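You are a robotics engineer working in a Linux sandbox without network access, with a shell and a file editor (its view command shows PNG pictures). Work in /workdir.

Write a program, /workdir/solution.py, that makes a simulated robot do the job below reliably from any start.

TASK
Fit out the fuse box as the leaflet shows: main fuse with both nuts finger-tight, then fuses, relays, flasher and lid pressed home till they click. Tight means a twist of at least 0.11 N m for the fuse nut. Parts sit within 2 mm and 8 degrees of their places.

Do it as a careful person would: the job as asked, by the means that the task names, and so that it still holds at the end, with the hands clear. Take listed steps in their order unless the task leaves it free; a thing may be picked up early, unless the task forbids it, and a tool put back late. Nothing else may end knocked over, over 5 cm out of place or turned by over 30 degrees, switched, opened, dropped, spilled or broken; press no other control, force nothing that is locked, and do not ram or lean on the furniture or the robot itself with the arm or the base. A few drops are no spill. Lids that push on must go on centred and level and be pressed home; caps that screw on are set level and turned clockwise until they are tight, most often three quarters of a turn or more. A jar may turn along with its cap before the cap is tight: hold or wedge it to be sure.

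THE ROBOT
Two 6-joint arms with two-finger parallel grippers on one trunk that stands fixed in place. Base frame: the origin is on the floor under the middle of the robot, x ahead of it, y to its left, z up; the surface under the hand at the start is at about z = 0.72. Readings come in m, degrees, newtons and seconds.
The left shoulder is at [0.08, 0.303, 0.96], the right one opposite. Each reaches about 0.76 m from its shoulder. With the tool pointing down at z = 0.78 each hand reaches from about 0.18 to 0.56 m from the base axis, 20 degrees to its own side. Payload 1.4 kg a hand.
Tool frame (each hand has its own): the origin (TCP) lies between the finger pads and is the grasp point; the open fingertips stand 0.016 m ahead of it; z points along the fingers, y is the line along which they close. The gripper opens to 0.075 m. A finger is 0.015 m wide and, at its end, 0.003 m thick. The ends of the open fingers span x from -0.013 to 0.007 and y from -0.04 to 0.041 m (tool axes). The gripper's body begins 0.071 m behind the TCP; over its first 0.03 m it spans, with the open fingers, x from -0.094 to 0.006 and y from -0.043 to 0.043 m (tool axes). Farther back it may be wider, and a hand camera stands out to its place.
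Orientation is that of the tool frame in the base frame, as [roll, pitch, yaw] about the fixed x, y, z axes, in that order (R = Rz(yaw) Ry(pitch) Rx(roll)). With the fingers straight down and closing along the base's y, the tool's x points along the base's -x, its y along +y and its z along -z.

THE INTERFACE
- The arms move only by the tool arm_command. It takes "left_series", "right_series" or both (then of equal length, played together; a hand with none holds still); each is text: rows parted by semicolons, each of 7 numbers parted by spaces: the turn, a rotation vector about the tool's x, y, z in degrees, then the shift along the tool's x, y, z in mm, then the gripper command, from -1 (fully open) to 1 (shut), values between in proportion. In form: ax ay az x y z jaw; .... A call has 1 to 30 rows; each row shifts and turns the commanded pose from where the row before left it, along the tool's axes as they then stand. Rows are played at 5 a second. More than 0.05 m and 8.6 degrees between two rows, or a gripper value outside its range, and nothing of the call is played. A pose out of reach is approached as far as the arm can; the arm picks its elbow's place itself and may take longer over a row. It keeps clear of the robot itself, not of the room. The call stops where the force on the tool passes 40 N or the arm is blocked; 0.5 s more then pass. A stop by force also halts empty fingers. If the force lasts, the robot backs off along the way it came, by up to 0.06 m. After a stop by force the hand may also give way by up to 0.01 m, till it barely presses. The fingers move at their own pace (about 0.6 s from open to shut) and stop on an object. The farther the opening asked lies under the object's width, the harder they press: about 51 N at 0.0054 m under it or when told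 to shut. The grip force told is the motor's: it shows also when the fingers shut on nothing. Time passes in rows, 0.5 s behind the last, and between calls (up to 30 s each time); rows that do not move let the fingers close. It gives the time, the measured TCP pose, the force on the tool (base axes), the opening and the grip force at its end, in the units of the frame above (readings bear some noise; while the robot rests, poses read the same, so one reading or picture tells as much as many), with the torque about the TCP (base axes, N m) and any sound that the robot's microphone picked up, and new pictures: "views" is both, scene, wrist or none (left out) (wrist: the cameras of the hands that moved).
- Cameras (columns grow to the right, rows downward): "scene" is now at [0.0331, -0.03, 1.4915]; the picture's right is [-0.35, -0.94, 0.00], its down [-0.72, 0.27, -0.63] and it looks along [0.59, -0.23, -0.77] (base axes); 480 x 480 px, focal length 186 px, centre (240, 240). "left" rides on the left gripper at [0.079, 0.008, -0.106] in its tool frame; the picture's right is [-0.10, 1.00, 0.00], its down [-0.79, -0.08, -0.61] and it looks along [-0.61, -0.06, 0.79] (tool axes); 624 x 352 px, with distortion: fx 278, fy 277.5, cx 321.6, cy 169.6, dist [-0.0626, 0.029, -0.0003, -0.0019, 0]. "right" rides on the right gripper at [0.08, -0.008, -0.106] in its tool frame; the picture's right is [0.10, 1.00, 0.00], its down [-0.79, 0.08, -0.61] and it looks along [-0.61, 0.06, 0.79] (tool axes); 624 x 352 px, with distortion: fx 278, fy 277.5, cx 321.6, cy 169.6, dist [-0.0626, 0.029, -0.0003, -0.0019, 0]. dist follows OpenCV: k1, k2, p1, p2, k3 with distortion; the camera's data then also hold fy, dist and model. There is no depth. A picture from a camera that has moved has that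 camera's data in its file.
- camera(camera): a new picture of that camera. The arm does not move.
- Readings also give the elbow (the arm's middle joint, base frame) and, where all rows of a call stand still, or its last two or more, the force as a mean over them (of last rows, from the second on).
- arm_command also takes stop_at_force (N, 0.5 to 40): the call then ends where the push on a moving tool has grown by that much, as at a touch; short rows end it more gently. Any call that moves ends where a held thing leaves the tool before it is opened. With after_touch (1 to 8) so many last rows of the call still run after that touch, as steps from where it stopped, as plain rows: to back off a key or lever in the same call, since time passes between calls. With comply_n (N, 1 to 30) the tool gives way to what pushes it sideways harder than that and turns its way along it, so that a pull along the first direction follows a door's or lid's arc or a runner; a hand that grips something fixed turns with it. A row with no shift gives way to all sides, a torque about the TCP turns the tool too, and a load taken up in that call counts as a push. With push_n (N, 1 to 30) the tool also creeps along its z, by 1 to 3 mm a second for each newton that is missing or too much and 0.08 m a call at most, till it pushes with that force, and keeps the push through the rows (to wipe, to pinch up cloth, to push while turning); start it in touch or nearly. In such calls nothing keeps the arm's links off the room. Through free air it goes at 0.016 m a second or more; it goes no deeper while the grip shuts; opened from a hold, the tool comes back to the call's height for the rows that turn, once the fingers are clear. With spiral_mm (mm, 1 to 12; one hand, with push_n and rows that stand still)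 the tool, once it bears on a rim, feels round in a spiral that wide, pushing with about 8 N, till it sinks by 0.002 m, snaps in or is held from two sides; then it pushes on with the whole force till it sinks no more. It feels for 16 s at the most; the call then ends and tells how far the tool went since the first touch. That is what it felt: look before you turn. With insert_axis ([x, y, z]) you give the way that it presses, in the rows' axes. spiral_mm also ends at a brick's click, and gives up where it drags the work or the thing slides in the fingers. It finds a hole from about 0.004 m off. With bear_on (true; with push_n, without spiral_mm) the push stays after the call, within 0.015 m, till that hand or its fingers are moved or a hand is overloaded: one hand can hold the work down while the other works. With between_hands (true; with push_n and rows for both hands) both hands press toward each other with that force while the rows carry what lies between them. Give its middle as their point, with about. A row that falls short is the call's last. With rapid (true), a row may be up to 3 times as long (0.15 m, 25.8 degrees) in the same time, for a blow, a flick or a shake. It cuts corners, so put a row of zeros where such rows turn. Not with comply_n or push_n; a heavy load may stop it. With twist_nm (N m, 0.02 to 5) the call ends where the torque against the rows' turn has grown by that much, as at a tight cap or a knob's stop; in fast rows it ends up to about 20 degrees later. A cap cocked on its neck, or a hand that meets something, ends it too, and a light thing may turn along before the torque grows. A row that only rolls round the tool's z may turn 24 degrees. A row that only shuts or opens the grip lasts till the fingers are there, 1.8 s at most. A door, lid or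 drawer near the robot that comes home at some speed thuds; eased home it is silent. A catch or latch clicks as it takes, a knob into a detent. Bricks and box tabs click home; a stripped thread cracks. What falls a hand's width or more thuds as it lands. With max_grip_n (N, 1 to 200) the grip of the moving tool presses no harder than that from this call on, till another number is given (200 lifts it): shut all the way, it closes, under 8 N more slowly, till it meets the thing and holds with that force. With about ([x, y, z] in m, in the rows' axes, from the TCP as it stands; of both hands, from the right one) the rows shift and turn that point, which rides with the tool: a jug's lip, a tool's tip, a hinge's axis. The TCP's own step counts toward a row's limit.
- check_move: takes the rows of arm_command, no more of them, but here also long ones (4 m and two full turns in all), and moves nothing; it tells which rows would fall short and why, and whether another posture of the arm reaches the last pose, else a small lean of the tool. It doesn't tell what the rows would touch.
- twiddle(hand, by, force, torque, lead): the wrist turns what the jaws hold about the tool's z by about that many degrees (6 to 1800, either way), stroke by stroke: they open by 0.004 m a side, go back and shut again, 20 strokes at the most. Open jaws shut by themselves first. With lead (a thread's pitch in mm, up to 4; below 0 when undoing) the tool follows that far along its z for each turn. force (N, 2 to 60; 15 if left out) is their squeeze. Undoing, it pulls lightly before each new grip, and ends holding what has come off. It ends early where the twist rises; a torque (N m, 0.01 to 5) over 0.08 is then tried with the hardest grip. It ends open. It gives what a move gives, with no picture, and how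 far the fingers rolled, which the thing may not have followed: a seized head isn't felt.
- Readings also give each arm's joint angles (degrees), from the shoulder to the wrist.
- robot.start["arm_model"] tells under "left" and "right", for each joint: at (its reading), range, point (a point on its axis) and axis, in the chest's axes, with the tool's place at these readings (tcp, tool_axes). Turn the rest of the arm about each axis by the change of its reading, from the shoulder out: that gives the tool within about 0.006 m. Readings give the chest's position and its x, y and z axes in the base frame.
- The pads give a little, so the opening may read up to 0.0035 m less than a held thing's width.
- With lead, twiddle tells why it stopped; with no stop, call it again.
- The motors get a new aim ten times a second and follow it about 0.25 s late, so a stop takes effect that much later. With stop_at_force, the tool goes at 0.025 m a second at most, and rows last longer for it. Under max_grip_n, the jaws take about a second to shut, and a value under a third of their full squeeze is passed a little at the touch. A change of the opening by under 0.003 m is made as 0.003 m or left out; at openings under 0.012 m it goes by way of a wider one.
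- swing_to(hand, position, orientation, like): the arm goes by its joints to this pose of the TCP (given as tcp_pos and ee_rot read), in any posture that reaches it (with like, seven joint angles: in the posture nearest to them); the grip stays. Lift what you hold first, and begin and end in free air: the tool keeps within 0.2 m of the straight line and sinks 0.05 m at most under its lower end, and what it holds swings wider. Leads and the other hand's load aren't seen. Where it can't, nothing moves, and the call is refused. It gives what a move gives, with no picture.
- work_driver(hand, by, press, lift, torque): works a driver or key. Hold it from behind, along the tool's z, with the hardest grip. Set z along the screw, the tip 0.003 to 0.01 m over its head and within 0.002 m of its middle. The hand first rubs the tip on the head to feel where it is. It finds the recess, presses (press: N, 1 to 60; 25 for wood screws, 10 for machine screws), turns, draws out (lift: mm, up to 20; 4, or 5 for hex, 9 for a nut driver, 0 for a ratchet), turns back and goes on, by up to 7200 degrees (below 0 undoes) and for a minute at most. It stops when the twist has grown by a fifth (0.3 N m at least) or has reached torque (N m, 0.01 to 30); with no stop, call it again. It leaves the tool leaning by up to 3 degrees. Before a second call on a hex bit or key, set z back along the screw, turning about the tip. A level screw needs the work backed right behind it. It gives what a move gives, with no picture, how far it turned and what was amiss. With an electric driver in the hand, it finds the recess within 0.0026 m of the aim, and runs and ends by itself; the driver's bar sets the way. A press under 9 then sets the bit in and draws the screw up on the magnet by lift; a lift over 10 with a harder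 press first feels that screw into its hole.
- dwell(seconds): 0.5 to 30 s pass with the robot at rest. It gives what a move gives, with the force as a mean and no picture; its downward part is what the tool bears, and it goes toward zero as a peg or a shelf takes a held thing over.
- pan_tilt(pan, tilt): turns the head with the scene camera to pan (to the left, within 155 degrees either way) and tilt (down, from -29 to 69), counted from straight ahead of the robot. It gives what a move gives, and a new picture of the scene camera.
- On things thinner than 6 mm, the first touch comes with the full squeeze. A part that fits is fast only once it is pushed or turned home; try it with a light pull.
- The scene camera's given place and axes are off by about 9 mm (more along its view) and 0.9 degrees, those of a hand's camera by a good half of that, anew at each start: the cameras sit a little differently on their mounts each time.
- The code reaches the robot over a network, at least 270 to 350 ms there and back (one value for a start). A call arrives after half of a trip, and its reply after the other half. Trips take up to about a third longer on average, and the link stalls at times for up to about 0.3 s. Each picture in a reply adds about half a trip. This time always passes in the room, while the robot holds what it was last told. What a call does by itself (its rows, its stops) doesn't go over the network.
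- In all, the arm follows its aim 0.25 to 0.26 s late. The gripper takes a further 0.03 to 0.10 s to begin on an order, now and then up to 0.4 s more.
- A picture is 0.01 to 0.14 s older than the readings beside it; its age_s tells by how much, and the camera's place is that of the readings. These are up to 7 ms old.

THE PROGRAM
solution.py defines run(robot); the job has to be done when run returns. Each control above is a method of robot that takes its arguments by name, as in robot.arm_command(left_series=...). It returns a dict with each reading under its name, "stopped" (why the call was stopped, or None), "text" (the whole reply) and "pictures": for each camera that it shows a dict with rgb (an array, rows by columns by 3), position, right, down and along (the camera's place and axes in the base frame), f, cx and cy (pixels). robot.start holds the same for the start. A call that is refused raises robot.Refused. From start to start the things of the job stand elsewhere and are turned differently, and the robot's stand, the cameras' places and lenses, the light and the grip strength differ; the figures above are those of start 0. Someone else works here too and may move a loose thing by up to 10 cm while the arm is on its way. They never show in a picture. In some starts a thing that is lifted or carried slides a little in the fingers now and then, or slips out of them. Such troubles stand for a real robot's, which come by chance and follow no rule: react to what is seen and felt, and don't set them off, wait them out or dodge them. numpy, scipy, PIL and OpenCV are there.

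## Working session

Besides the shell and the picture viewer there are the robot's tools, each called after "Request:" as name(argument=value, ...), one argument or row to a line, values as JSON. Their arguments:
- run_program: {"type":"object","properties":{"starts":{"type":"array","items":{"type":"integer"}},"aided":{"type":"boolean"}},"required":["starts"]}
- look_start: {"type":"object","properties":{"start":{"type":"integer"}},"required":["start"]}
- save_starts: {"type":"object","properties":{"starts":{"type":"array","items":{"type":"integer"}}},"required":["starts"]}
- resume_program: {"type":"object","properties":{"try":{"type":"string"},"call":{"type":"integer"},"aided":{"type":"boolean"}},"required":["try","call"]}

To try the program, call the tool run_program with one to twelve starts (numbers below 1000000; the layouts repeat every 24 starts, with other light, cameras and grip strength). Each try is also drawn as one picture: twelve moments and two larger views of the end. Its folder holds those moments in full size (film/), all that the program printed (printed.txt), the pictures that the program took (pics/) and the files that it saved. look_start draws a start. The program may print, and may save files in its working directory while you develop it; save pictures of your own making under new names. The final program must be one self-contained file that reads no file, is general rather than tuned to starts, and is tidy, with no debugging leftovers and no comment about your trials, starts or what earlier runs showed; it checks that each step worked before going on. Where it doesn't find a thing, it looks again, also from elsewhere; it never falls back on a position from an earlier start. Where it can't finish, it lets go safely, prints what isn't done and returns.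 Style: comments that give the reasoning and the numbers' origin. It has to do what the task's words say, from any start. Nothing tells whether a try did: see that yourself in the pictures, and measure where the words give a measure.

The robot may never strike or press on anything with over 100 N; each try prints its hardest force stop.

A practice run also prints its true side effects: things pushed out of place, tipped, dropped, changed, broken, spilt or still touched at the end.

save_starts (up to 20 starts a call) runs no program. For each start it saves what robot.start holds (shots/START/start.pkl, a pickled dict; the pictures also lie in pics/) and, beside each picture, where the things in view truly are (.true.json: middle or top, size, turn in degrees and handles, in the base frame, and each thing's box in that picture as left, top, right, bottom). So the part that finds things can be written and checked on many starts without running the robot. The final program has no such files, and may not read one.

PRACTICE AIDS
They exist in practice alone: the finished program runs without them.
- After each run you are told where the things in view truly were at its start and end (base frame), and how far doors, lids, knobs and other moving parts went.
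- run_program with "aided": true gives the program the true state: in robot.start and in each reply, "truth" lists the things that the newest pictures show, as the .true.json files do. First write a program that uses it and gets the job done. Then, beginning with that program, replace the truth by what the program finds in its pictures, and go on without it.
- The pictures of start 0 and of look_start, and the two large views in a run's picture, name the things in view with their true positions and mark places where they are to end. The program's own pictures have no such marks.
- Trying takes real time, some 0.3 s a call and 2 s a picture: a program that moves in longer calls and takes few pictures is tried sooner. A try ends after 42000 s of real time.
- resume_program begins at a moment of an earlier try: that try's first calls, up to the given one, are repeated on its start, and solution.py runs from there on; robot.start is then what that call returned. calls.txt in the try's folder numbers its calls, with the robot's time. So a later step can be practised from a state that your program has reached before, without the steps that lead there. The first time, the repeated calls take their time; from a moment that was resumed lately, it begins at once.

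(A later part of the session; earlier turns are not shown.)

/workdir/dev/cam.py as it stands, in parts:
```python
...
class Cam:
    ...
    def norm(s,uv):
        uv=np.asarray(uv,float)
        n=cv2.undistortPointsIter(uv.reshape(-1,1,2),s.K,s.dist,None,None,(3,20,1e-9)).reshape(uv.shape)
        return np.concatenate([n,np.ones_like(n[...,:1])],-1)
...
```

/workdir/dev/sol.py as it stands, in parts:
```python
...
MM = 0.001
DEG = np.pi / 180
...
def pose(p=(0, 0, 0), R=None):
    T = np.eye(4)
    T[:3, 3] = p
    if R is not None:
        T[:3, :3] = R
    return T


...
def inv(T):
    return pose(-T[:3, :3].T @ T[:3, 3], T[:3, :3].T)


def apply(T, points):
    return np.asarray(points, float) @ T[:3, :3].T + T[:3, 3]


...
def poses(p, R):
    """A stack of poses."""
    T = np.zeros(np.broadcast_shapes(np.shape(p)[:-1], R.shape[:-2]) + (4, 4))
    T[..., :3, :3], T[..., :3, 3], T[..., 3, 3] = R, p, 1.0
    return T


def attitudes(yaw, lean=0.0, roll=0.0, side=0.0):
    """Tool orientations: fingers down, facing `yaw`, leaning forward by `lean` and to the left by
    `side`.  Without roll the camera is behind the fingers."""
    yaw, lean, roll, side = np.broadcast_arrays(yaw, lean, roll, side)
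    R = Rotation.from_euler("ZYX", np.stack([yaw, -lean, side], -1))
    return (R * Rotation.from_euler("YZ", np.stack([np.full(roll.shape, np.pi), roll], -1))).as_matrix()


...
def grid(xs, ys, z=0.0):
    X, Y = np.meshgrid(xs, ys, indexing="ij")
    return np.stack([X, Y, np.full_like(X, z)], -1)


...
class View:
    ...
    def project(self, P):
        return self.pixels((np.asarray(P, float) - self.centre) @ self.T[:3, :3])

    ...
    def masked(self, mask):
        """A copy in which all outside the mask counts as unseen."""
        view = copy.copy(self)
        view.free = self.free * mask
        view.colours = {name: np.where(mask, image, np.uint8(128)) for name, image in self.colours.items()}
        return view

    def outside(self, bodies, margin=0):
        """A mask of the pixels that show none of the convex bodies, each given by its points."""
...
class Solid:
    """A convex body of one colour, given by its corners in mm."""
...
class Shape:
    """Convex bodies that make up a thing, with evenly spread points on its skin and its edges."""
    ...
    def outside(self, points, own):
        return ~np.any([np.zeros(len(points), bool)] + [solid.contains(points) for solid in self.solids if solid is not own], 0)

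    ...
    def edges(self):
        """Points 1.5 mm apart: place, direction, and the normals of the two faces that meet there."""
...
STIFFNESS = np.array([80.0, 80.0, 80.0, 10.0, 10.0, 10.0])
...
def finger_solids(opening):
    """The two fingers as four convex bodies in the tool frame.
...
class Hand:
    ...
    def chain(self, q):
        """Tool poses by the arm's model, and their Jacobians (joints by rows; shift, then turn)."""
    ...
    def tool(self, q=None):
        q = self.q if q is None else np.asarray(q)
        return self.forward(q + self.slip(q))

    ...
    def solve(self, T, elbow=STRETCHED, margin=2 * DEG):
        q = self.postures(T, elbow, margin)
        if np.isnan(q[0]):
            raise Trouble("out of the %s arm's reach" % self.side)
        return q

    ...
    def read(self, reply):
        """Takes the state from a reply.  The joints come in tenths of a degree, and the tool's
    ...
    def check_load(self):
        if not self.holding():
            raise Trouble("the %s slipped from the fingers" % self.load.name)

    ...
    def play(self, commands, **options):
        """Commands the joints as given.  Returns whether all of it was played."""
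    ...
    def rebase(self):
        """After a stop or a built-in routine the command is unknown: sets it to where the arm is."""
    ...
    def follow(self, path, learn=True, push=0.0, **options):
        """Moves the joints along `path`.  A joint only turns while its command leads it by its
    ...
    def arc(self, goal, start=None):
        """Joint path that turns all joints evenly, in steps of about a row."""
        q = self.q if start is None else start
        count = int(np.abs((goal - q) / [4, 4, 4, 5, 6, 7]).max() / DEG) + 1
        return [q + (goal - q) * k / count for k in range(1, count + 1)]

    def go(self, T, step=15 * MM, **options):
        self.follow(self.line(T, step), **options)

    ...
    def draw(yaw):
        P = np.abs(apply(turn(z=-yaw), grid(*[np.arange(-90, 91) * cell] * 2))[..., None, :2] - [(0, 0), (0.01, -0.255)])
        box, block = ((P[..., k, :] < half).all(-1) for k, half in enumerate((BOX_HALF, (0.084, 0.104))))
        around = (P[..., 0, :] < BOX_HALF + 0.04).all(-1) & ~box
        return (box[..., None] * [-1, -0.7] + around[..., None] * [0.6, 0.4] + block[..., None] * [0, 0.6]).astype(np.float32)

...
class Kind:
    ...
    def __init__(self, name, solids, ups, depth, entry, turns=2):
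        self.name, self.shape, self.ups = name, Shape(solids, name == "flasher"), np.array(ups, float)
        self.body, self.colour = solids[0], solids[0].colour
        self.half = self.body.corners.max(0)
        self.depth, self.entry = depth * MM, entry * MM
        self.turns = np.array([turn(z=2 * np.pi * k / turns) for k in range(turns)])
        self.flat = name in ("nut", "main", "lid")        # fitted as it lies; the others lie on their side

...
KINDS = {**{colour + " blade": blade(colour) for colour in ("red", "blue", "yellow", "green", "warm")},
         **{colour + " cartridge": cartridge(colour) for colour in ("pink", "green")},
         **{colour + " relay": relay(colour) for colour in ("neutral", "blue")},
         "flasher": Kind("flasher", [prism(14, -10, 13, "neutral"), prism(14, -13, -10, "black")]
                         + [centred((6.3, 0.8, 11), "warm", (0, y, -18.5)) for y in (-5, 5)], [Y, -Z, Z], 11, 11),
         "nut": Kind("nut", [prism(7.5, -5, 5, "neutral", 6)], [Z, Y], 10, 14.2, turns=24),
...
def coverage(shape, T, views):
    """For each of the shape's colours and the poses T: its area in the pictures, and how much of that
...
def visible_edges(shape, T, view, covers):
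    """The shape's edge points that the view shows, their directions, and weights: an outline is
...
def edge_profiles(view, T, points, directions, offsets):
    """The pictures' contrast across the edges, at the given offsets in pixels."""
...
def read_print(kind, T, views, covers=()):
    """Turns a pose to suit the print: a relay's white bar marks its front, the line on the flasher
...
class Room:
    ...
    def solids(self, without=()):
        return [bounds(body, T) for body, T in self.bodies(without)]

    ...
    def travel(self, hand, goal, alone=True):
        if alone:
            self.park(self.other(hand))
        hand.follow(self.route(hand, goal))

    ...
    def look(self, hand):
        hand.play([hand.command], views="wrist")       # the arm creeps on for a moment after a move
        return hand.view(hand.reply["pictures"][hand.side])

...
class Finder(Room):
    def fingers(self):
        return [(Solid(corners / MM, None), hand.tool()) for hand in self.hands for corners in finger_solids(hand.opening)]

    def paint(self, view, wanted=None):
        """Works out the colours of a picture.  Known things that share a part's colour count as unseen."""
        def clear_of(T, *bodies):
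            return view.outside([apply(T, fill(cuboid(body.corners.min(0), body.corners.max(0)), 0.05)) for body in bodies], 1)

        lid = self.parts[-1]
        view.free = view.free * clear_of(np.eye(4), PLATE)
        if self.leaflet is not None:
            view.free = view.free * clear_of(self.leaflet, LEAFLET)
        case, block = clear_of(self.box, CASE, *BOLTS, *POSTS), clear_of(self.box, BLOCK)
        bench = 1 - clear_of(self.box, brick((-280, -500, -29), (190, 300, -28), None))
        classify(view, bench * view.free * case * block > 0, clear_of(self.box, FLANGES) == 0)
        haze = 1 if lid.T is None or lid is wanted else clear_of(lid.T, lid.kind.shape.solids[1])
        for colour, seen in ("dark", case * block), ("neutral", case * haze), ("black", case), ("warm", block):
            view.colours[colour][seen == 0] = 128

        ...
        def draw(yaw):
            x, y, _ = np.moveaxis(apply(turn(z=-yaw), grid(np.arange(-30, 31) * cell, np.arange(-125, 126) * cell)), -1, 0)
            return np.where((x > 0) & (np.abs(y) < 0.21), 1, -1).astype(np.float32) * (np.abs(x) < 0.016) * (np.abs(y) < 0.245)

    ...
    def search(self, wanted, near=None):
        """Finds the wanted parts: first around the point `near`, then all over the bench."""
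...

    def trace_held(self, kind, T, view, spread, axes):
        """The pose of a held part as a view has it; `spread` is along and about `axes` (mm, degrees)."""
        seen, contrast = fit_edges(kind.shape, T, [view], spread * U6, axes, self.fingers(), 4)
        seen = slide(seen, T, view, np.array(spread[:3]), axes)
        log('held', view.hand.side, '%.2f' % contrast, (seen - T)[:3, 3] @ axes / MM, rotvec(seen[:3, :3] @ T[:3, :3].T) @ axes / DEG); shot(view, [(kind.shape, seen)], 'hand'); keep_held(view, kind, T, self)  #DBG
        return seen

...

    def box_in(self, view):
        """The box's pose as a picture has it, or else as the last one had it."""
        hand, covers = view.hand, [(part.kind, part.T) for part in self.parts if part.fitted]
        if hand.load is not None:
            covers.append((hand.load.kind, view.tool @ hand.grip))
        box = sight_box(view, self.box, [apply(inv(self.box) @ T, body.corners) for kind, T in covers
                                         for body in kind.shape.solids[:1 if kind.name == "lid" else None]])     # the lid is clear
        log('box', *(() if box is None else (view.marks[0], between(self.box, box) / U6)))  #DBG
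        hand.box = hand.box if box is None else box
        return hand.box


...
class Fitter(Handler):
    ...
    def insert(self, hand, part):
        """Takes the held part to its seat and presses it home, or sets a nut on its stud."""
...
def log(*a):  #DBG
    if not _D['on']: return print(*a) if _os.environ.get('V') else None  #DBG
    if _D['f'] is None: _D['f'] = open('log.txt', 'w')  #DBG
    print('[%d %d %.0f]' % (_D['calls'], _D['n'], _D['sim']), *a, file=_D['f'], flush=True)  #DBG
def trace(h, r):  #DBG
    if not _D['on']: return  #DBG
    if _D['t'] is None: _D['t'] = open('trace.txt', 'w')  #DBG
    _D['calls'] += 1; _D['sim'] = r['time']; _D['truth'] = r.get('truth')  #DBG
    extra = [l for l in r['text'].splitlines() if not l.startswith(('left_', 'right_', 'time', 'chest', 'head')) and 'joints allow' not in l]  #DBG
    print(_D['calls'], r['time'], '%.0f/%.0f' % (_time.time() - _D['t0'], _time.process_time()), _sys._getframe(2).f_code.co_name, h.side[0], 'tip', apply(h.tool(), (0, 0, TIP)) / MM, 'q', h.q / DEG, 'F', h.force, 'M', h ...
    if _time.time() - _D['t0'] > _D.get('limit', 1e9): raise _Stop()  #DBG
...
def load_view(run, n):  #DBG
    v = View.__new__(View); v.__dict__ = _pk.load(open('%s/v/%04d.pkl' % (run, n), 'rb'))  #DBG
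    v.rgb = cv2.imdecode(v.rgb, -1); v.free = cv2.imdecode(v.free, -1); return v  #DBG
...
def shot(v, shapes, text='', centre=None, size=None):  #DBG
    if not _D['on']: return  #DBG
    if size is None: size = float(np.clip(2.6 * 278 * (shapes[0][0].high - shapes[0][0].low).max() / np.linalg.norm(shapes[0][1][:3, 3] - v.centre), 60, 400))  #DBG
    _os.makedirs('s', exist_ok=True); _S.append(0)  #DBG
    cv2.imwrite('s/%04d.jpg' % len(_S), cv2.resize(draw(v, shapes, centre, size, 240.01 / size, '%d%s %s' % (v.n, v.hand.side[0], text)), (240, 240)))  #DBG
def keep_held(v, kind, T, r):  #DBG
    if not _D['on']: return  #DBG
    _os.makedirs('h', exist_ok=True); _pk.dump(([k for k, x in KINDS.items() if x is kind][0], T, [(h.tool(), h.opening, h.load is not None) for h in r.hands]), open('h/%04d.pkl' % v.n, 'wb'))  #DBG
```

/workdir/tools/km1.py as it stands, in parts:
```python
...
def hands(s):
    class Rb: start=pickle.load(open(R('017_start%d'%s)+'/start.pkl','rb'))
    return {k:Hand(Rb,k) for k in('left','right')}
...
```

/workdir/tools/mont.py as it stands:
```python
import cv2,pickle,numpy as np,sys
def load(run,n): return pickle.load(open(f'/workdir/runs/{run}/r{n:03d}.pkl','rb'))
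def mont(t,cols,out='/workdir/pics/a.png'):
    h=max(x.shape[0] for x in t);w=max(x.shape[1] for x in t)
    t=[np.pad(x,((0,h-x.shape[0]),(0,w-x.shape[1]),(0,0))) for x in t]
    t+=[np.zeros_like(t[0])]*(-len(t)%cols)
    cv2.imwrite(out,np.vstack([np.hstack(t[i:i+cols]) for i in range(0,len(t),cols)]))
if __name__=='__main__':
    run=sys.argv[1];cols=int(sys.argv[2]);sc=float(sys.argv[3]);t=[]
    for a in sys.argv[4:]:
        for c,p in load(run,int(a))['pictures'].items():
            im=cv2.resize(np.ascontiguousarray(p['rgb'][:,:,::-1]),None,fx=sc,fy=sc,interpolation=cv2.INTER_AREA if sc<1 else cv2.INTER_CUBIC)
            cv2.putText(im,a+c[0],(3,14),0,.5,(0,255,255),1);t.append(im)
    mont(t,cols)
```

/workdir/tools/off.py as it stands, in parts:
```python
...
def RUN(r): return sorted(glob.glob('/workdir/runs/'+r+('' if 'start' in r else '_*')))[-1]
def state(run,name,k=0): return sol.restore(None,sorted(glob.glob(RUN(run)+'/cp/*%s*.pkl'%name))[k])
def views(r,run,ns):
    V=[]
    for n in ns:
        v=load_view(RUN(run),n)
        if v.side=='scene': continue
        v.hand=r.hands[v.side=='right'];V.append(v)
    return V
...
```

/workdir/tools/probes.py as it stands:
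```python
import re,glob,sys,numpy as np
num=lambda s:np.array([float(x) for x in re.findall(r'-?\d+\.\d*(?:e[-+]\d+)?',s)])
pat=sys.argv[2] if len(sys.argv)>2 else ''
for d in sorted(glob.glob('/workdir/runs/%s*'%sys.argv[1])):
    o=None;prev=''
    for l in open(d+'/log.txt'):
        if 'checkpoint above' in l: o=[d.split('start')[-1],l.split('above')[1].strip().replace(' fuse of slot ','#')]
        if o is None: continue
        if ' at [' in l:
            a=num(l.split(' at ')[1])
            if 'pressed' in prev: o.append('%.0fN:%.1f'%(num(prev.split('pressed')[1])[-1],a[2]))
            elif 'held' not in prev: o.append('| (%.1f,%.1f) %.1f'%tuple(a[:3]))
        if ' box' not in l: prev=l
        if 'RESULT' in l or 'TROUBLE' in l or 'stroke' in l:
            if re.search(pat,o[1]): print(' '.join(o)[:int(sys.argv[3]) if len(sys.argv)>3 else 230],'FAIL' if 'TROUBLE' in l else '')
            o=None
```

```bash
cd /workdir && cat > dev/e14.py <<'E'

def lags(h,tag):
    q0=h.command.copy(); out=[]
    d=np.array([1,-1,1,1,1,1.0])*5*DEG
    for s in (1,-1):
        h.play([q0-s*d]*3+[q0-s*d*k/6 for k in range(6,-1,-1)]+[q0]*4); out.append((q0-h.q)/DEG)
    log(tag,h.side,'bias',(out[0]+out[1])/2,'friction',np.abs(out[0]-out[1])/2)
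def run(robot):
    r=Fitter(robot)
    for h in r.hands:
        s=np.sign(h.shoulder[1]); home=h.q.copy()
        lags(h,'start')
        far=h.solve(pose((0.52,s*0.12,0.86),attitudes(-s*20*DEG,20*DEG)))
        h.follow(h.arc(far)); log(h.q/DEG); lags(h,'far')
        h.rebase(); lags(h,'far rebased')
        h.rebase(); lags(h,'far rebased')
        rng=np.random.default_rng(0)
        for k in range(6): h.follow(h.arc(far+rng.uniform(-1,1,6)*np.array([8,4,8,10,25,70])*DEG+np.array([0,-15,15,0,0,0])*DEG))
        h.follow(h.arc(far)); lags(h,'far later')
        h.follow(h.arc(home)); lags(h,'home')
        h.rebase(); lags(h,'home rebased')
E
tools/build dev/e14.py
```

```text
(no output)
```

Request:
run_program(
  starts=[19],
)

```text
start 19: the program ran to its end; ended at 175 s after 52 calls; force stops 0; side effects: none; picture: runs/035_start19/film.png
truly, at the start (base frame, m): main fuse middle [0.439, 0.184, 0.726], turned -123.0 degrees; ten amp fuse middle [0.355, -0.168, 0.722], turned 13.0 degrees; fifteen amp fuse middle [0.645, -0.278, 0.722], turned -122.0 degrees; twenty amp fuse middle [0.47, -0.179, 0.73], turned -10.0 degrees; ten amp fuse middle [0.375, -0.099, 0.722], turned -147.0 degrees; thirty amp fuse middle [0.408, -0.182, 0.722], turned 172.0 degrees; fifteen amp fuse middle [0.427, -0.134, 0.722], turned -130.0 degrees; five amp fuse middle [0.3, -0.295, 0.722], turned 164.0 degrees; twenty amp fuse middle [0.643, -0.188, 0.722], turned 89.0 degrees; horn relay middle [0.652, -0.402, 0.734], turned 152.0 degrees; fan relay middle [0.4, -0.015, 0.734], turned 173.0 degrees; pump relay middle [0.374, -0.383, 0.734], turned 45.0 degrees; flasher unit middle [0.272, -0.126, 0.734], turned 119.0 degrees; cartridge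 fuse middle [0.506, -0.476, 0.726], turned 95.0 degrees; cartridge fuse middle [0.656, -0.137, 0.726], turned 35.0 degrees; fuse nut middle [0.678, -0.001, 0.725], turned -171.0 degrees
truly, at the end (base frame, m): main fuse middle [0.439, 0.184, 0.726], turned -123.0 degrees; ten amp fuse middle [0.355, -0.168, 0.722], turned 13.0 degrees; fifteen amp fuse middle [0.645, -0.278, 0.722], turned -122.0 degrees; twenty amp fuse middle [0.47, -0.179, 0.73], turned -10.0 degrees; ten amp fuse middle [0.375, -0.099, 0.722], turned -147.0 degrees; thirty amp fuse middle [0.408, -0.182, 0.722], turned 172.0 degrees; fifteen amp fuse middle [0.427, -0.134, 0.722], turned -130.0 degrees; five amp fuse middle [0.3, -0.295, 0.722], turned 164.0 degrees; twenty amp fuse middle [0.643, -0.188, 0.722], turned 89.0 degrees; horn relay middle [0.652, -0.402, 0.734], turned 152.0 degrees; fan relay middle [0.4, -0.015, 0.734], turned 173.0 degrees; pump relay middle [0.374, -0.383, 0.734], turned 45.0 degrees; flasher unit middle [0.272, -0.126, 0.734], turned 119.0 degrees; cartridge fuse middle [0.506, -0.476, 0.726], turned 95.0 degrees; cartridge fuse middle [0.656, -0.137, 0.726], turned 35.0 degrees; fuse nut middle [0.678, -0.001, 0.725], turned -171.0 degrees
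```

```bash
cd /workdir && cat runs/035_start19/log.txt | cut -d']' -f2-
```

```text
 start left bias [-0.18 -0.41  0.11 -0.09 -0.14 -0.05] friction [0.39 1.4  1.01 0.8  1.06 0.65]
 [21.21 45.   69.99 45.4  90.51  1.51]
 far left bias [ 0.18 -0.32 -0.17 -0.01  0.08  0.33] friction [0.48 1.7  1.   1.24 0.99 0.79]
 far rebased left bias [-0.06 -0.48 -0.06 -0.13  0.09 -0.01] friction [0.48 1.91 1.35 1.   1.1  0.8 ]
 far rebased left bias [-0.07 -0.61  0.02 -0.12 -0.06  0.03] friction [0.39 1.45 0.21 1.46 0.96 0.85]
 far later left bias [ 0.13 -0.24 -0.16 -0.11  0.14  0.13] friction [0.36 1.56 0.4  1.36 1.14 0.81]
 home left bias [ 0.02 -0.71  0.54 -0.3   0.05  0.11] friction [0.59 1.49 1.15 1.   1.03 1.  ]
 home rebased left bias [ 0.03 -0.21 -0.12 -0.1  -0.01  0.11] friction [0.35 1.34 1.06 0.99 0.97 0.79]
 start right bias [-0.12 -0.11 -0.42  0.12 -0.02 -0.21] friction [0.6  1.39 1.31 1.05 1.24 1.  ]
 [21.38 44.41 71.03 44.74 90.32  1.5 ]
 far right bias [-0.01 -0.53 -0.07  0.23 -0.07 -0.08] friction [0.48 1.85 1.05 1.09 1.14 0.91]
 far rebased right bias [-0.03 -0.29 -0.34  0.29 -0.15  0.05] friction [0.29 1.71 0.74 1.39 1.05 0.75]
 far rebased right bias [ 0.09  0.02 -0.67  0.17  0.04  0.11] friction [0.41 1.66 0.75 1.5  1.07 0.81]
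 far later right bias [-0.14 -0.47  0.01  0.24  0.09  0.03] friction [0.42 1.94 0.76 1.21 1.2  0.91]
 home right bias [-0.03 -0.35 -0.04 -0.13  0.12  0.03] friction [0.61 1.24 1.06 1.15 1.31 1.05]
 home rebased right bias [ 0.03 -0.11 -0.22  0.    0.02 -0.11] friction [0.51 1.2  1.12 1.05 1.13 0.88]
```

```bash
cd /workdir && cat > tools/tau.py <<'E'
import sys;sys.path.insert(0,'/workdir/tools')
from off import *
num=lambda s:np.array([float(x) for x in re.findall(r'-?\d+\.\d*(?:e[-+]\d+)?',s)])
run,side,N=sys.argv[1],sys.argv[2],int(sys.argv[3])
r=state(run,'',-1); h=r.hands[side=='r']; D=[]
for l in open(RUN(run)+'/trace.txt'):
    m=re.search(r'^(\d+) .* (.) tip \[(.*?)\] q \[(.*?)\] F \[(.*?)\] M \[(.*?)\]',l)
    if m and m.group(2)==side:
        q=num(m.group(4))*DEG; J=h.chain(q)[1]; D.append(np.r_[int(m.group(1)),-J@np.r_[num(m.group(5)),num(m.group(6))]/STIFFNESS/DEG,q[2]/DEG])
D=np.array(D)
for i in range(0,len(D),N): print(np.median(D[i:i+N],0))
E
python3 tools/tau.py 033_start19 r 45; echo; python3 tools/tau.py 033_start18 l 60;  sed -E 's/.* op [0-9.]+ [0-9.]+ *//' runs/033_start19/trace.txt | sed -E 's/[0-9.]+/N/g' | cut -c1-150 | sort | uniq -c
```

```text
[24.   -0.03  0.01 -0.06  0.01  0.04  0.05 79.73]
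[116.    -0.03  -0.02   0.02   0.12   0.01   0.07  53.43]
[189.    -0.02  -0.    -0.02  -0.5    0.09   0.05  59.19]
[234.     0.    -0.11  -0.26  -1.41   0.05  -0.07  80.5 ]
[282.    -0.06  -0.13  -0.32  -1.79   0.14   0.02  95.11]
[349.    -0.05  -0.09  -0.25  -2.84   0.21   0.19  67.68]
[438.    -0.01  -0.08  -0.28  -2.19   0.29   0.24  61.49]
[483.     0.04  -0.22  -0.68  -4.62  -0.17   0.42  54.08]
[528.     0.07  -0.16  -0.49  -2.48  -0.1   -0.04 101.38]
[595.     0.01  -0.08  -0.42  -2.08  -0.22   0.15  76.9 ]
[668.    -0.04  -0.35  -0.55  -2.84   0.17  -0.29  56.1 ]
[713.    -0.08  -0.2   -0.41  -2.89   0.4   -0.61  54.89]
[752.    -0.06  -0.55  -0.95  -6.12   0.48  -0.92  54.59]

[72.5  -0.   -0.01  0.02  0.02 -0.02 -0.01 95.5 ]
[144.5    0.    -0.11  -0.23  -1.16   0.02   0.03  60.61]
[243.5   -0.02  -0.02  -0.02   0.05   0.09   0.05  57.01]
[341.5   -0.03  -0.     0.04   0.41   0.14  -0.04  55.8 ]
[419.5    0.02   0.01   0.06   0.32   0.15  -0.21  85.16]
[482.5   -0.06   0.08   0.11  -0.04   0.3   -0.17  65.45]
[565.5    0.04   0.17   0.22   0.54   0.25  -0.27 101.23]
[628.5    0.02   0.06   0.09   0.19   0.18  -0.22  84.  ]
[703.5   -0.01   0.18   0.25   0.41   0.34  -0.28 104.98]
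    765 
      3 heard: snap
```

```bash
cd /workdir
python3 - <<'E'
import sys;sys.path.insert(0,'tools')
from off import *
ims=[]
for s,ns in ((18,(216,217,218,219,245,246,247,248)),(23,(234,235,236,237,238)),(19,(131,132))):
  run=RUN('033_start%d'%s)
  for n in ns:
    v=load_view(run,n); k,T,H=pickle.load(open(run+'/h/%04d.pkl'%n,'rb')); v.free[:]=1
    ims.append(draw(v,[(KINDS[k].shape,T)],size=80,zoom=3,text='%d: %d'%(s,n)))
mont(ims,5)
E
```

```text
(no output)
```

View /workdir/pics/a.png

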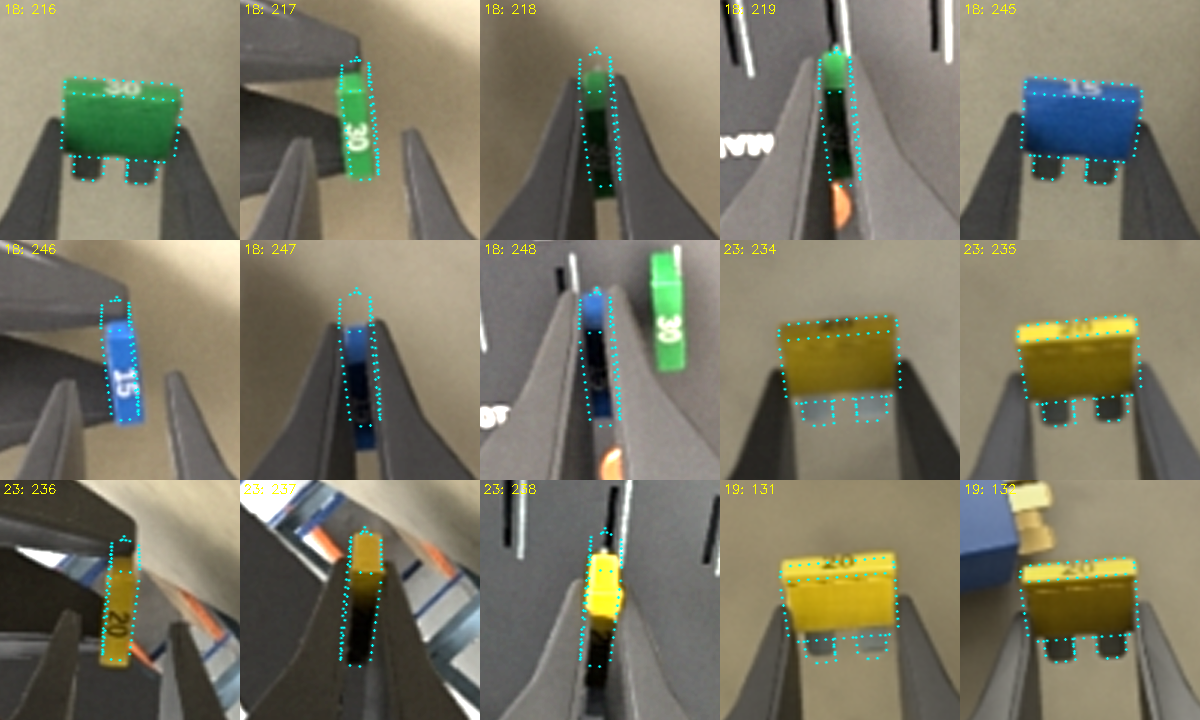

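```bash
cd /workdir && tools/ed <<'E'
sub('s1h','''        """Points 1.5 mm apart: place, direction, and the normals of the two faces that meet there."""
        rows = []
''','''        """Points 1.5 mm apart: place, direction, and the normals of the two faces that meet there."""
        rows = []
''','''                count = max(1, int(np.linalg.norm(b - a) / (1.5 * MM)) - 1)
''','''                count = max(1, int(np.linalg.norm(b - a) / (1.5 * MM)))
''')
sub('s4v','''def slide(T,''','''def match_edges(shape, T, views, covers, shifts):
    """For each of the shifts of the pose T, the mean contrast along the shape's edges.  The views share
    one camera pose, and only what is an edge in all of them counts."""
    points, directions, weights = visible_edges(shape, T, views[0], covers)
    if not len(points):
        return np.zeros(len(shifts))
    offsets = np.arange(-16, 16.1, 0.25)
    uv, across, profiles = zip(*[edge_profiles(view, T, points, directions, offsets) for view in views])
    moved = ((views[0].project(apply(T, points) + shifts[:, None]) - uv[0]) * across[0]).sum(-1)
    contrast = np.log(1 + np.min(profiles, 0) / 0.3)        # so that print counts little more than a faint crease
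    return contrast[np.arange(len(points)), np.searchsorted(offsets[:-1] + 0.125, moved)] @ weights / weights.sum()


def slide(T,''')
E
cat > tools/theld.py <<'E'
import sys;sys.path.insert(0,'/workdir/tools')
from off import *
ims=[];bad=0;N=0
for s in (10,11,12,16,18,19,23,3):
    run=RUN('033_start%d'%s); L=open(run+'/log.txt').read(); above=[int(x) for x in re.findall(r'\[\d+ (\d+) \d+\] checkpoint above',L)]
    o=[]; last=-9
    for f in sorted(glob.glob(run+'/h/*.pkl')):
        n=int(f[-8:-4]); v=load_view(run,n); k,T,H=pickle.load(open(f,'rb')); kind=KINDS[k]
        if re.search(r'\[\d+ %d \d+\] gauge'%(n+1),L): continue
        own=H[v.side=='right'][2]
        covers=[(Solid(c/MM,None),t) for t,op,_ in H for c in finger_solids(op+1.5*MM)]
        V=[v]; v.free[:]=1
        if n in above: w=load_view(run,n+2); w.T=v.T; V.append(w)
        R=v.tool[:3,:3]; d=grid(np.arange(-6,6.1,.25),np.arange(-.75,.8,.25) if own else np.arange(-4,4.1,.25)).reshape(-1,3)
        res=[]
        for p in (0,3,-3):
            T0=pose(R[:,0]*p*MM)@T
            c=match_edges(kind.shape,T0,V,covers,d@R.T*MM); i=(c-0.0005*(d**2).sum(1)).argmax(); res.append(d[i]+(p,0,0))
        res=np.array(res); N+=1
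        o.append('%d%s(%.1f,%.1f)%s'%(n,'' if own else 't',*res[0,:2],'!' if np.ptp(res[:,0])>0.8 else ''))
        if np.ptp(res[:,0])>0.8 or abs(res[0,0])>1.6: ims.append(draw(v,[(kind.shape,pose(R@res[0]*MM)@T)],size=70 if kind.name in('blade','nut','cartridge') else 140,zoom=2.8 if kind.name in('blade','nut','cartridge') else 1.4,text='%d: %s'%(s,o[-1])))
    print(s,' '.join(o))
print(N,len(ims)); mont(ims[:35],7)
E
python3 tools/theld.py
```

```text
10 78(-0.8,-0.2) 79(0.2,0.0) 80t(0.2,1.0) 81(-0.2,-0.8) 82(0.5,-0.2) 197(-0.2,-0.2) 198(0.0,-0.2) 199t(-0.5,-0.2) 200(4.0,-0.8)! 201(0.2,-0.2) 224(-0.2,0.0) 227(1.5,-0.2) 228(0.5,-0.2) 229t(0.2,-0.2) 230(-0.5,-0.2) 231(-0.5,-0.2)! 360(2.5,0.5)
11 78(-0.2,-0.5) 81(-0.5,-0.5) 82(-0.2,-0.5) 83t(-1.5,1.5)! 84(-1.5,0.5) 85(0.5,0.0) 148(0.0,0.2) 151(0.2,-0.5) 152(0.0,-0.2) 153t(-3.8,2.0)! 154(-1.0,0.5) 155(-1.8,0.2) 176(0.5,-0.5) 177(-0.8,0.0) 273(-0.2,-0.5) 274(-0.2,0.8)
12 78(-0.8,0.0) 81(-1.0,0.0) 82(0.0,0.0) 114(0.5,-0.8) 115(0.0,0.0) 142(-1.0,-0.8) 145(0.5,0.8) 146(1.0,0.8)
16 85(-0.2,-0.2) 88(1.0,-0.5) 89(0.2,0.0) 90t(0.2,-0.2) 91(-1.0,0.5) 92(-0.2,0.2) 110(0.5,0.2) 113(1.5,-0.5) 114(0.5,0.5)! 115t(-0.2,-0.2) 116(-1.0,-0.5) 117(-0.2,0.8)! 131(-1.0,-0.8) 134(-0.5,0.5) 135(0.0,0.5) 187(1.0,-0.2) 188(0.5,0.5)
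18 175(-0.5,-0.2) 178(-1.2,-0.2) 179(0.0,-0.2) 180t(3.8,-0.2)! 181(-3.0,0.8) 182(1.2,0.8) 212(3.5,-0.2)! 215(0.0,-0.5) 216(0.0,-0.2) 217t(-0.2,-1.0)! 218(-3.2,0.5) 219(1.0,0.8) 241(-0.8,-0.5) 244(-0.5,-0.2) 245(0.0,-0.2) 246t(-1.5,0.5)! 247(-5.8,0.5)! 248(1.5,0.8)
19 128(5.0,0.0)! 131(1.5,0.2) 132(0.0,0.2) 133t(-1.0,-0.8)! 134(0.5,-0.5) 135(0.0,-0.5) 165(-2.5,0.8) 168(2.2,0.0) 169(1.8,0.2) 170t(1.2,0.8)! 171(-1.0,0.5)! 172(-2.2,-0.5) 230(-0.8,0.0) 233(-0.2,0.2) 234(0.0,0.0) 235t(2.2,0.0) 236(0.0,0.0) 237(0.0,0.0) 263(3.0,0.8) 266(4.2,0.0)! 267(3.5,0.0)
23 79(4.2,0.8)! 231(0.0,0.5) 234(0.8,-0.2) 235(0.0,-0.5) 236t(-1.5,-0.5) 237(0.2,0.0) 238(-4.2,0.2)! 270(3.0,0.2)! 273(0.2,-0.2) 274(0.2,0.0) 275t(-0.2,-1.5) 276(0.8,-0.2) 277(-0.5,-0.2)
3 78(-1.2,0.0) 81(0.5,0.0) 82(0.2,0.2) 104(1.2,0.0) 105(0.2,0.2) 234(0.2,-0.2)! 241(-2.0,0.5)! 242(3.0,0.8)
118 33
```

View /workdir/pics/a.png

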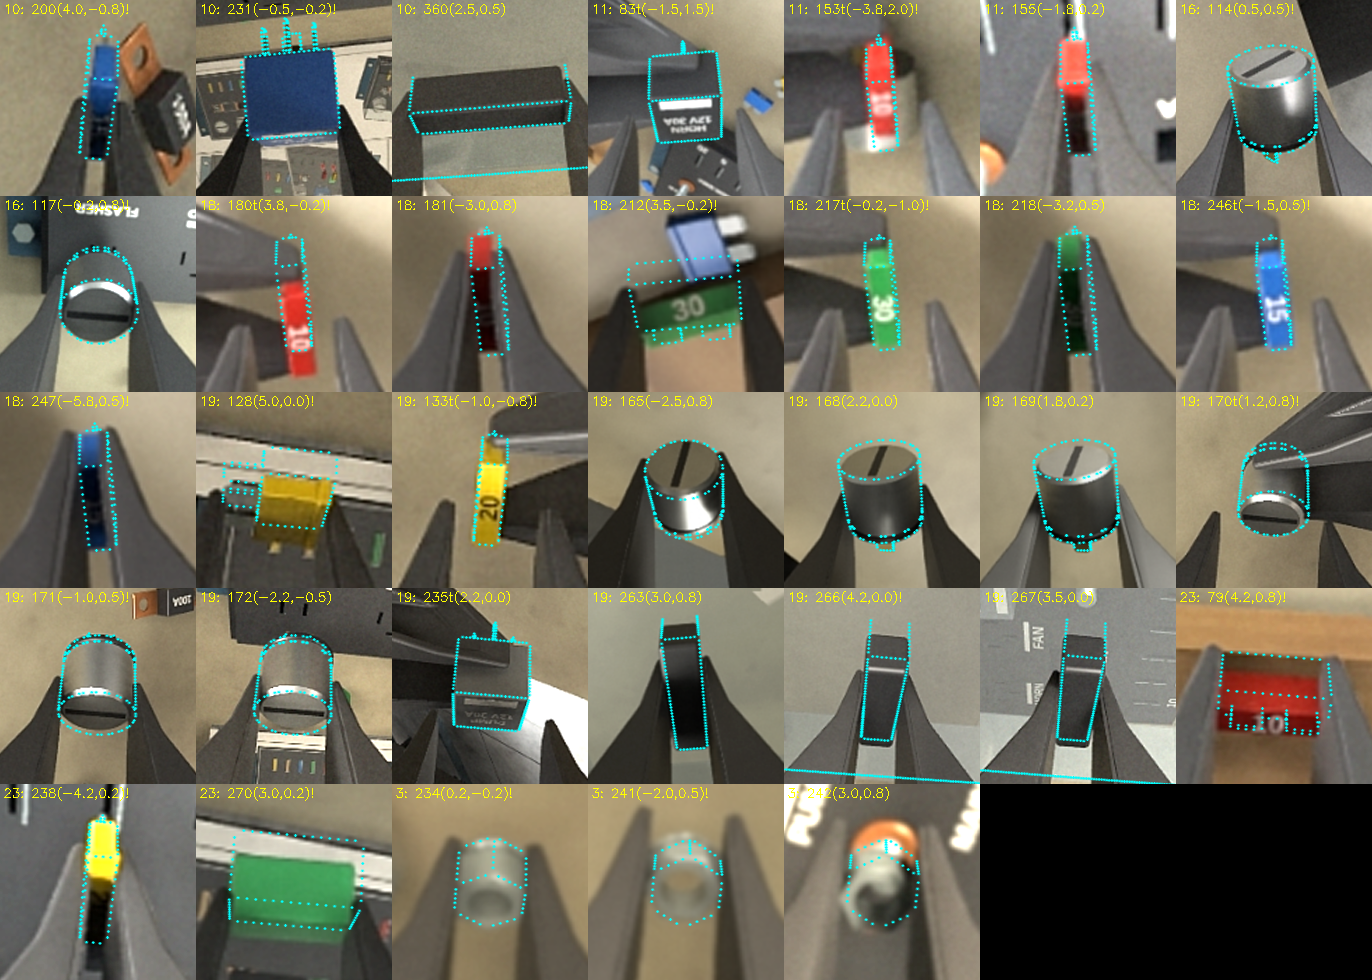

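```bash
cd /workdir && tools/ed <<'E'
sub('s4v','''    return contrast[np.arange(len(points)), np.searchsorted(offsets[:-1] + 0.125, moved)] @ weights / weights.sum()
''','''    shares = weights[:, None] * across[0] ** 4        # the upright edges together count as much as the level ones
    return contrast[np.arange(len(points)), np.searchsorted(offsets[:-1] + 0.125, moved)] @ (shares / (shares.sum(0) + 1)).sum(1)
''')
sub('s3k','''        self.body, self.colour = solids[0], solids[0].colour
''','''        self.body, self.colour = solids[0], solids[0].colour
        self.opaque = Shape(solids[:1], False) if name == "lid" else self.shape
''')
cut('s6','    def trace_held(','    def box_in(','''    def trace_held(self, kind, T, views, sideways, depth):
        """The pose of a held part as the last view has it.  It is sought within 6 mm along the tool's x, and
        `sideways` mm along its y; `depth` tells how likely it is to be off along z, compared with x."""
        view, bare = views[-1], [copy.copy(view) for view in views]
        fingers = [(Solid(corners / MM, None), hand.tool()) for hand in self.hands for corners in finger_solids(hand.opening + 1.5 * MM)]
        for other in bare:
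            other.T, other.free = view.T, view.outside([])
        self.paint(view)
        view = view.masked(view.outside([apply(S, body.corners) for body, S in fingers], 2))
        steps = grid(np.arange(-6, 6.1, 0.25), np.linspace(-sideways, sideways, int(6 * sideways) + 1)).reshape(-1, 3)
        options = poses(T[:3, 3] + steps @ view.tool[:3, :3].T * MM, T[:3, :3])
        score = match_edges(kind.opaque, T, bare, fingers, options[:, :3, 3] - T[:3, 3]) - 0.08 * np.log(1 + (steps ** 2).sum(1))
        if kind.colour not in ("neutral", "dark"):
            area, right, wrong = coverage(kind.shape, options, [view])[:, 0]
            score += 2 * (right - wrong) / area
        seen = slide(options[score.argmax()], T, view, np.array([1, min(sideways / 3, 1), depth]), view.tool[:3, :3])
        log('held', view.hand.side, '%.2f' % score.max(), (seen - T)[:3, 3] @ view.tool[:3, :3] / MM); shot(bare[-1], [(kind.opaque, seen)], 'hand'); keep_held(view, kind, T, self)  #DBG
        return seen

    def in_hand(self, hand, T):
        """Goes to the pose T, and sees whether the held part has slid.  A picture on the way tells its
        edges from those of the things behind it."""
        kind, first = hand.load.kind, self.look(hand)
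        hand.go(T)
        view = self.look(hand)
        hand.check_load()
        seen = self.trace_held(kind, view.tool @ hand.grip, [first, view], 0.7, 0.6)
        hand.grip = inv(view.tool) @ (read_print(kind, seen, [view]) if kind.name == "flasher" else seen)
        hand.grip[1, 3] = np.clip(hand.grip[1, 3], -0.7 * MM, 0.7 * MM)        # the fingers centre it

''')
cut('s6','    def fingers(self):','    def paint(','')
E
cat > tools/theld.py <<'E'
import sys;sys.path.insert(0,'/workdir/tools')
from off import *
ims=[];bad=0;N=0;t0=time.time()
for s in (10,11,12,16,18,19,23,3):
    run=RUN('033_start%d'%s); L=open(run+'/log.txt').read(); above=[int(x) for x in re.findall(r'\[\d+ (\d+) \d+\] checkpoint above',L)]
    o=[]; r=state('033_start%d'%s,'found')
    for f in sorted(glob.glob(run+'/h/*.pkl')):
        n=int(f[-8:-4]); k,T,H=pickle.load(open(f,'rb')); kind=KINDS[k]
        if re.search(r'\[\d+ %d \d+\] gauge'%(n+1),L) or re.search(r'\[\d+ %d \d+\] LAY'%n,L): continue
        V=views(r,'033_start%d'%s,[n+2,n] if n in above else [n]); v=V[-1]
        own=H[v.side=='right'][2]
        for h,(t,op,_) in zip(r.hands,H): h.tool=(lambda t:lambda:t)(t); h.opening=op
        R=v.tool[:3,:3]; res=[]
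        for p in (0,3,-3):
            S=r.trace_held(kind,pose(R[:,0]*p*MM)@T,V,0.7 if own else 4,1e-3); res.append((S-T)[:3,3]@R/MM)
        res=np.array(res); N+=1
        o.append('%d%s(%.1f,%.1f)%s'%(n,'' if own else 't',*res[0,:2],'!' if np.ptp(res[:,0])>0.8 else ''))
        if np.ptp(res[:,0])>0.8 or abs(res[0,0])>1.6: ims.append(draw(v,[(kind.opaque,pose(R@res[0]*MM)@T)],size=70 if kind.name in('blade','nut','cartridge') else 140,zoom=2.8 if kind.name in('blade','nut','cartridge') else 1.4,text='%d: %s'%(s,o[-1])))
    print(s,' '.join(x for x in o if '!' in x or 't' in x or abs(float(x.split('(')[1].split(',')[0]))>1.1))
print(N,len(ims),time.time()-t0); mont(ims[:35],7)
E
python3 tools/theld.py
```

```text
10 80t(0.5,1.0) 199t(-0.5,-0.3) 200(4.0,0.0)! 227(1.5,-0.3) 229t(0.0,-0.3) 231(-0.5,-0.3)!
11 83t(-1.7,1.3)! 84(-1.5,0.4) 153t(0.2,2.0)! 155(-1.7,0.0)
12 
16 90t(0.2,-0.3) 113(0.8,-0.7)! 114(0.2,0.7)! 115t(-0.2,-0.3) 135(-1.7,-0.7) 187(-0.8,-0.7)! 188(-1.5,-0.7)
18 178(-1.2,-0.4) 180t(3.7,-0.3)! 181(-3.0,0.4) 182(1.2,0.7) 217t(0.5,-1.0)! 218(-3.2,0.4) 246t(-0.7,0.3)! 247(-5.7,0.4)! 248(0.5,0.7)!
19 131(1.5,0.3) 133t(-1.0,-0.7) 168(-0.2,0.0)! 169(0.5,0.3)! 170t(1.0,0.7) 171(-1.0,0.3)! 172(-0.3,-0.3)! 235t(2.2,0.0)
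23 236t(-1.5,-0.7) 238(-4.2,-0.0)! 275t(-0.2,-1.7) 276(0.5,-0.3)!
3 104(1.2,0.0) 241(0.0,0.0)! 242(1.0,0.7)!
97 25 19.23224687576294
```

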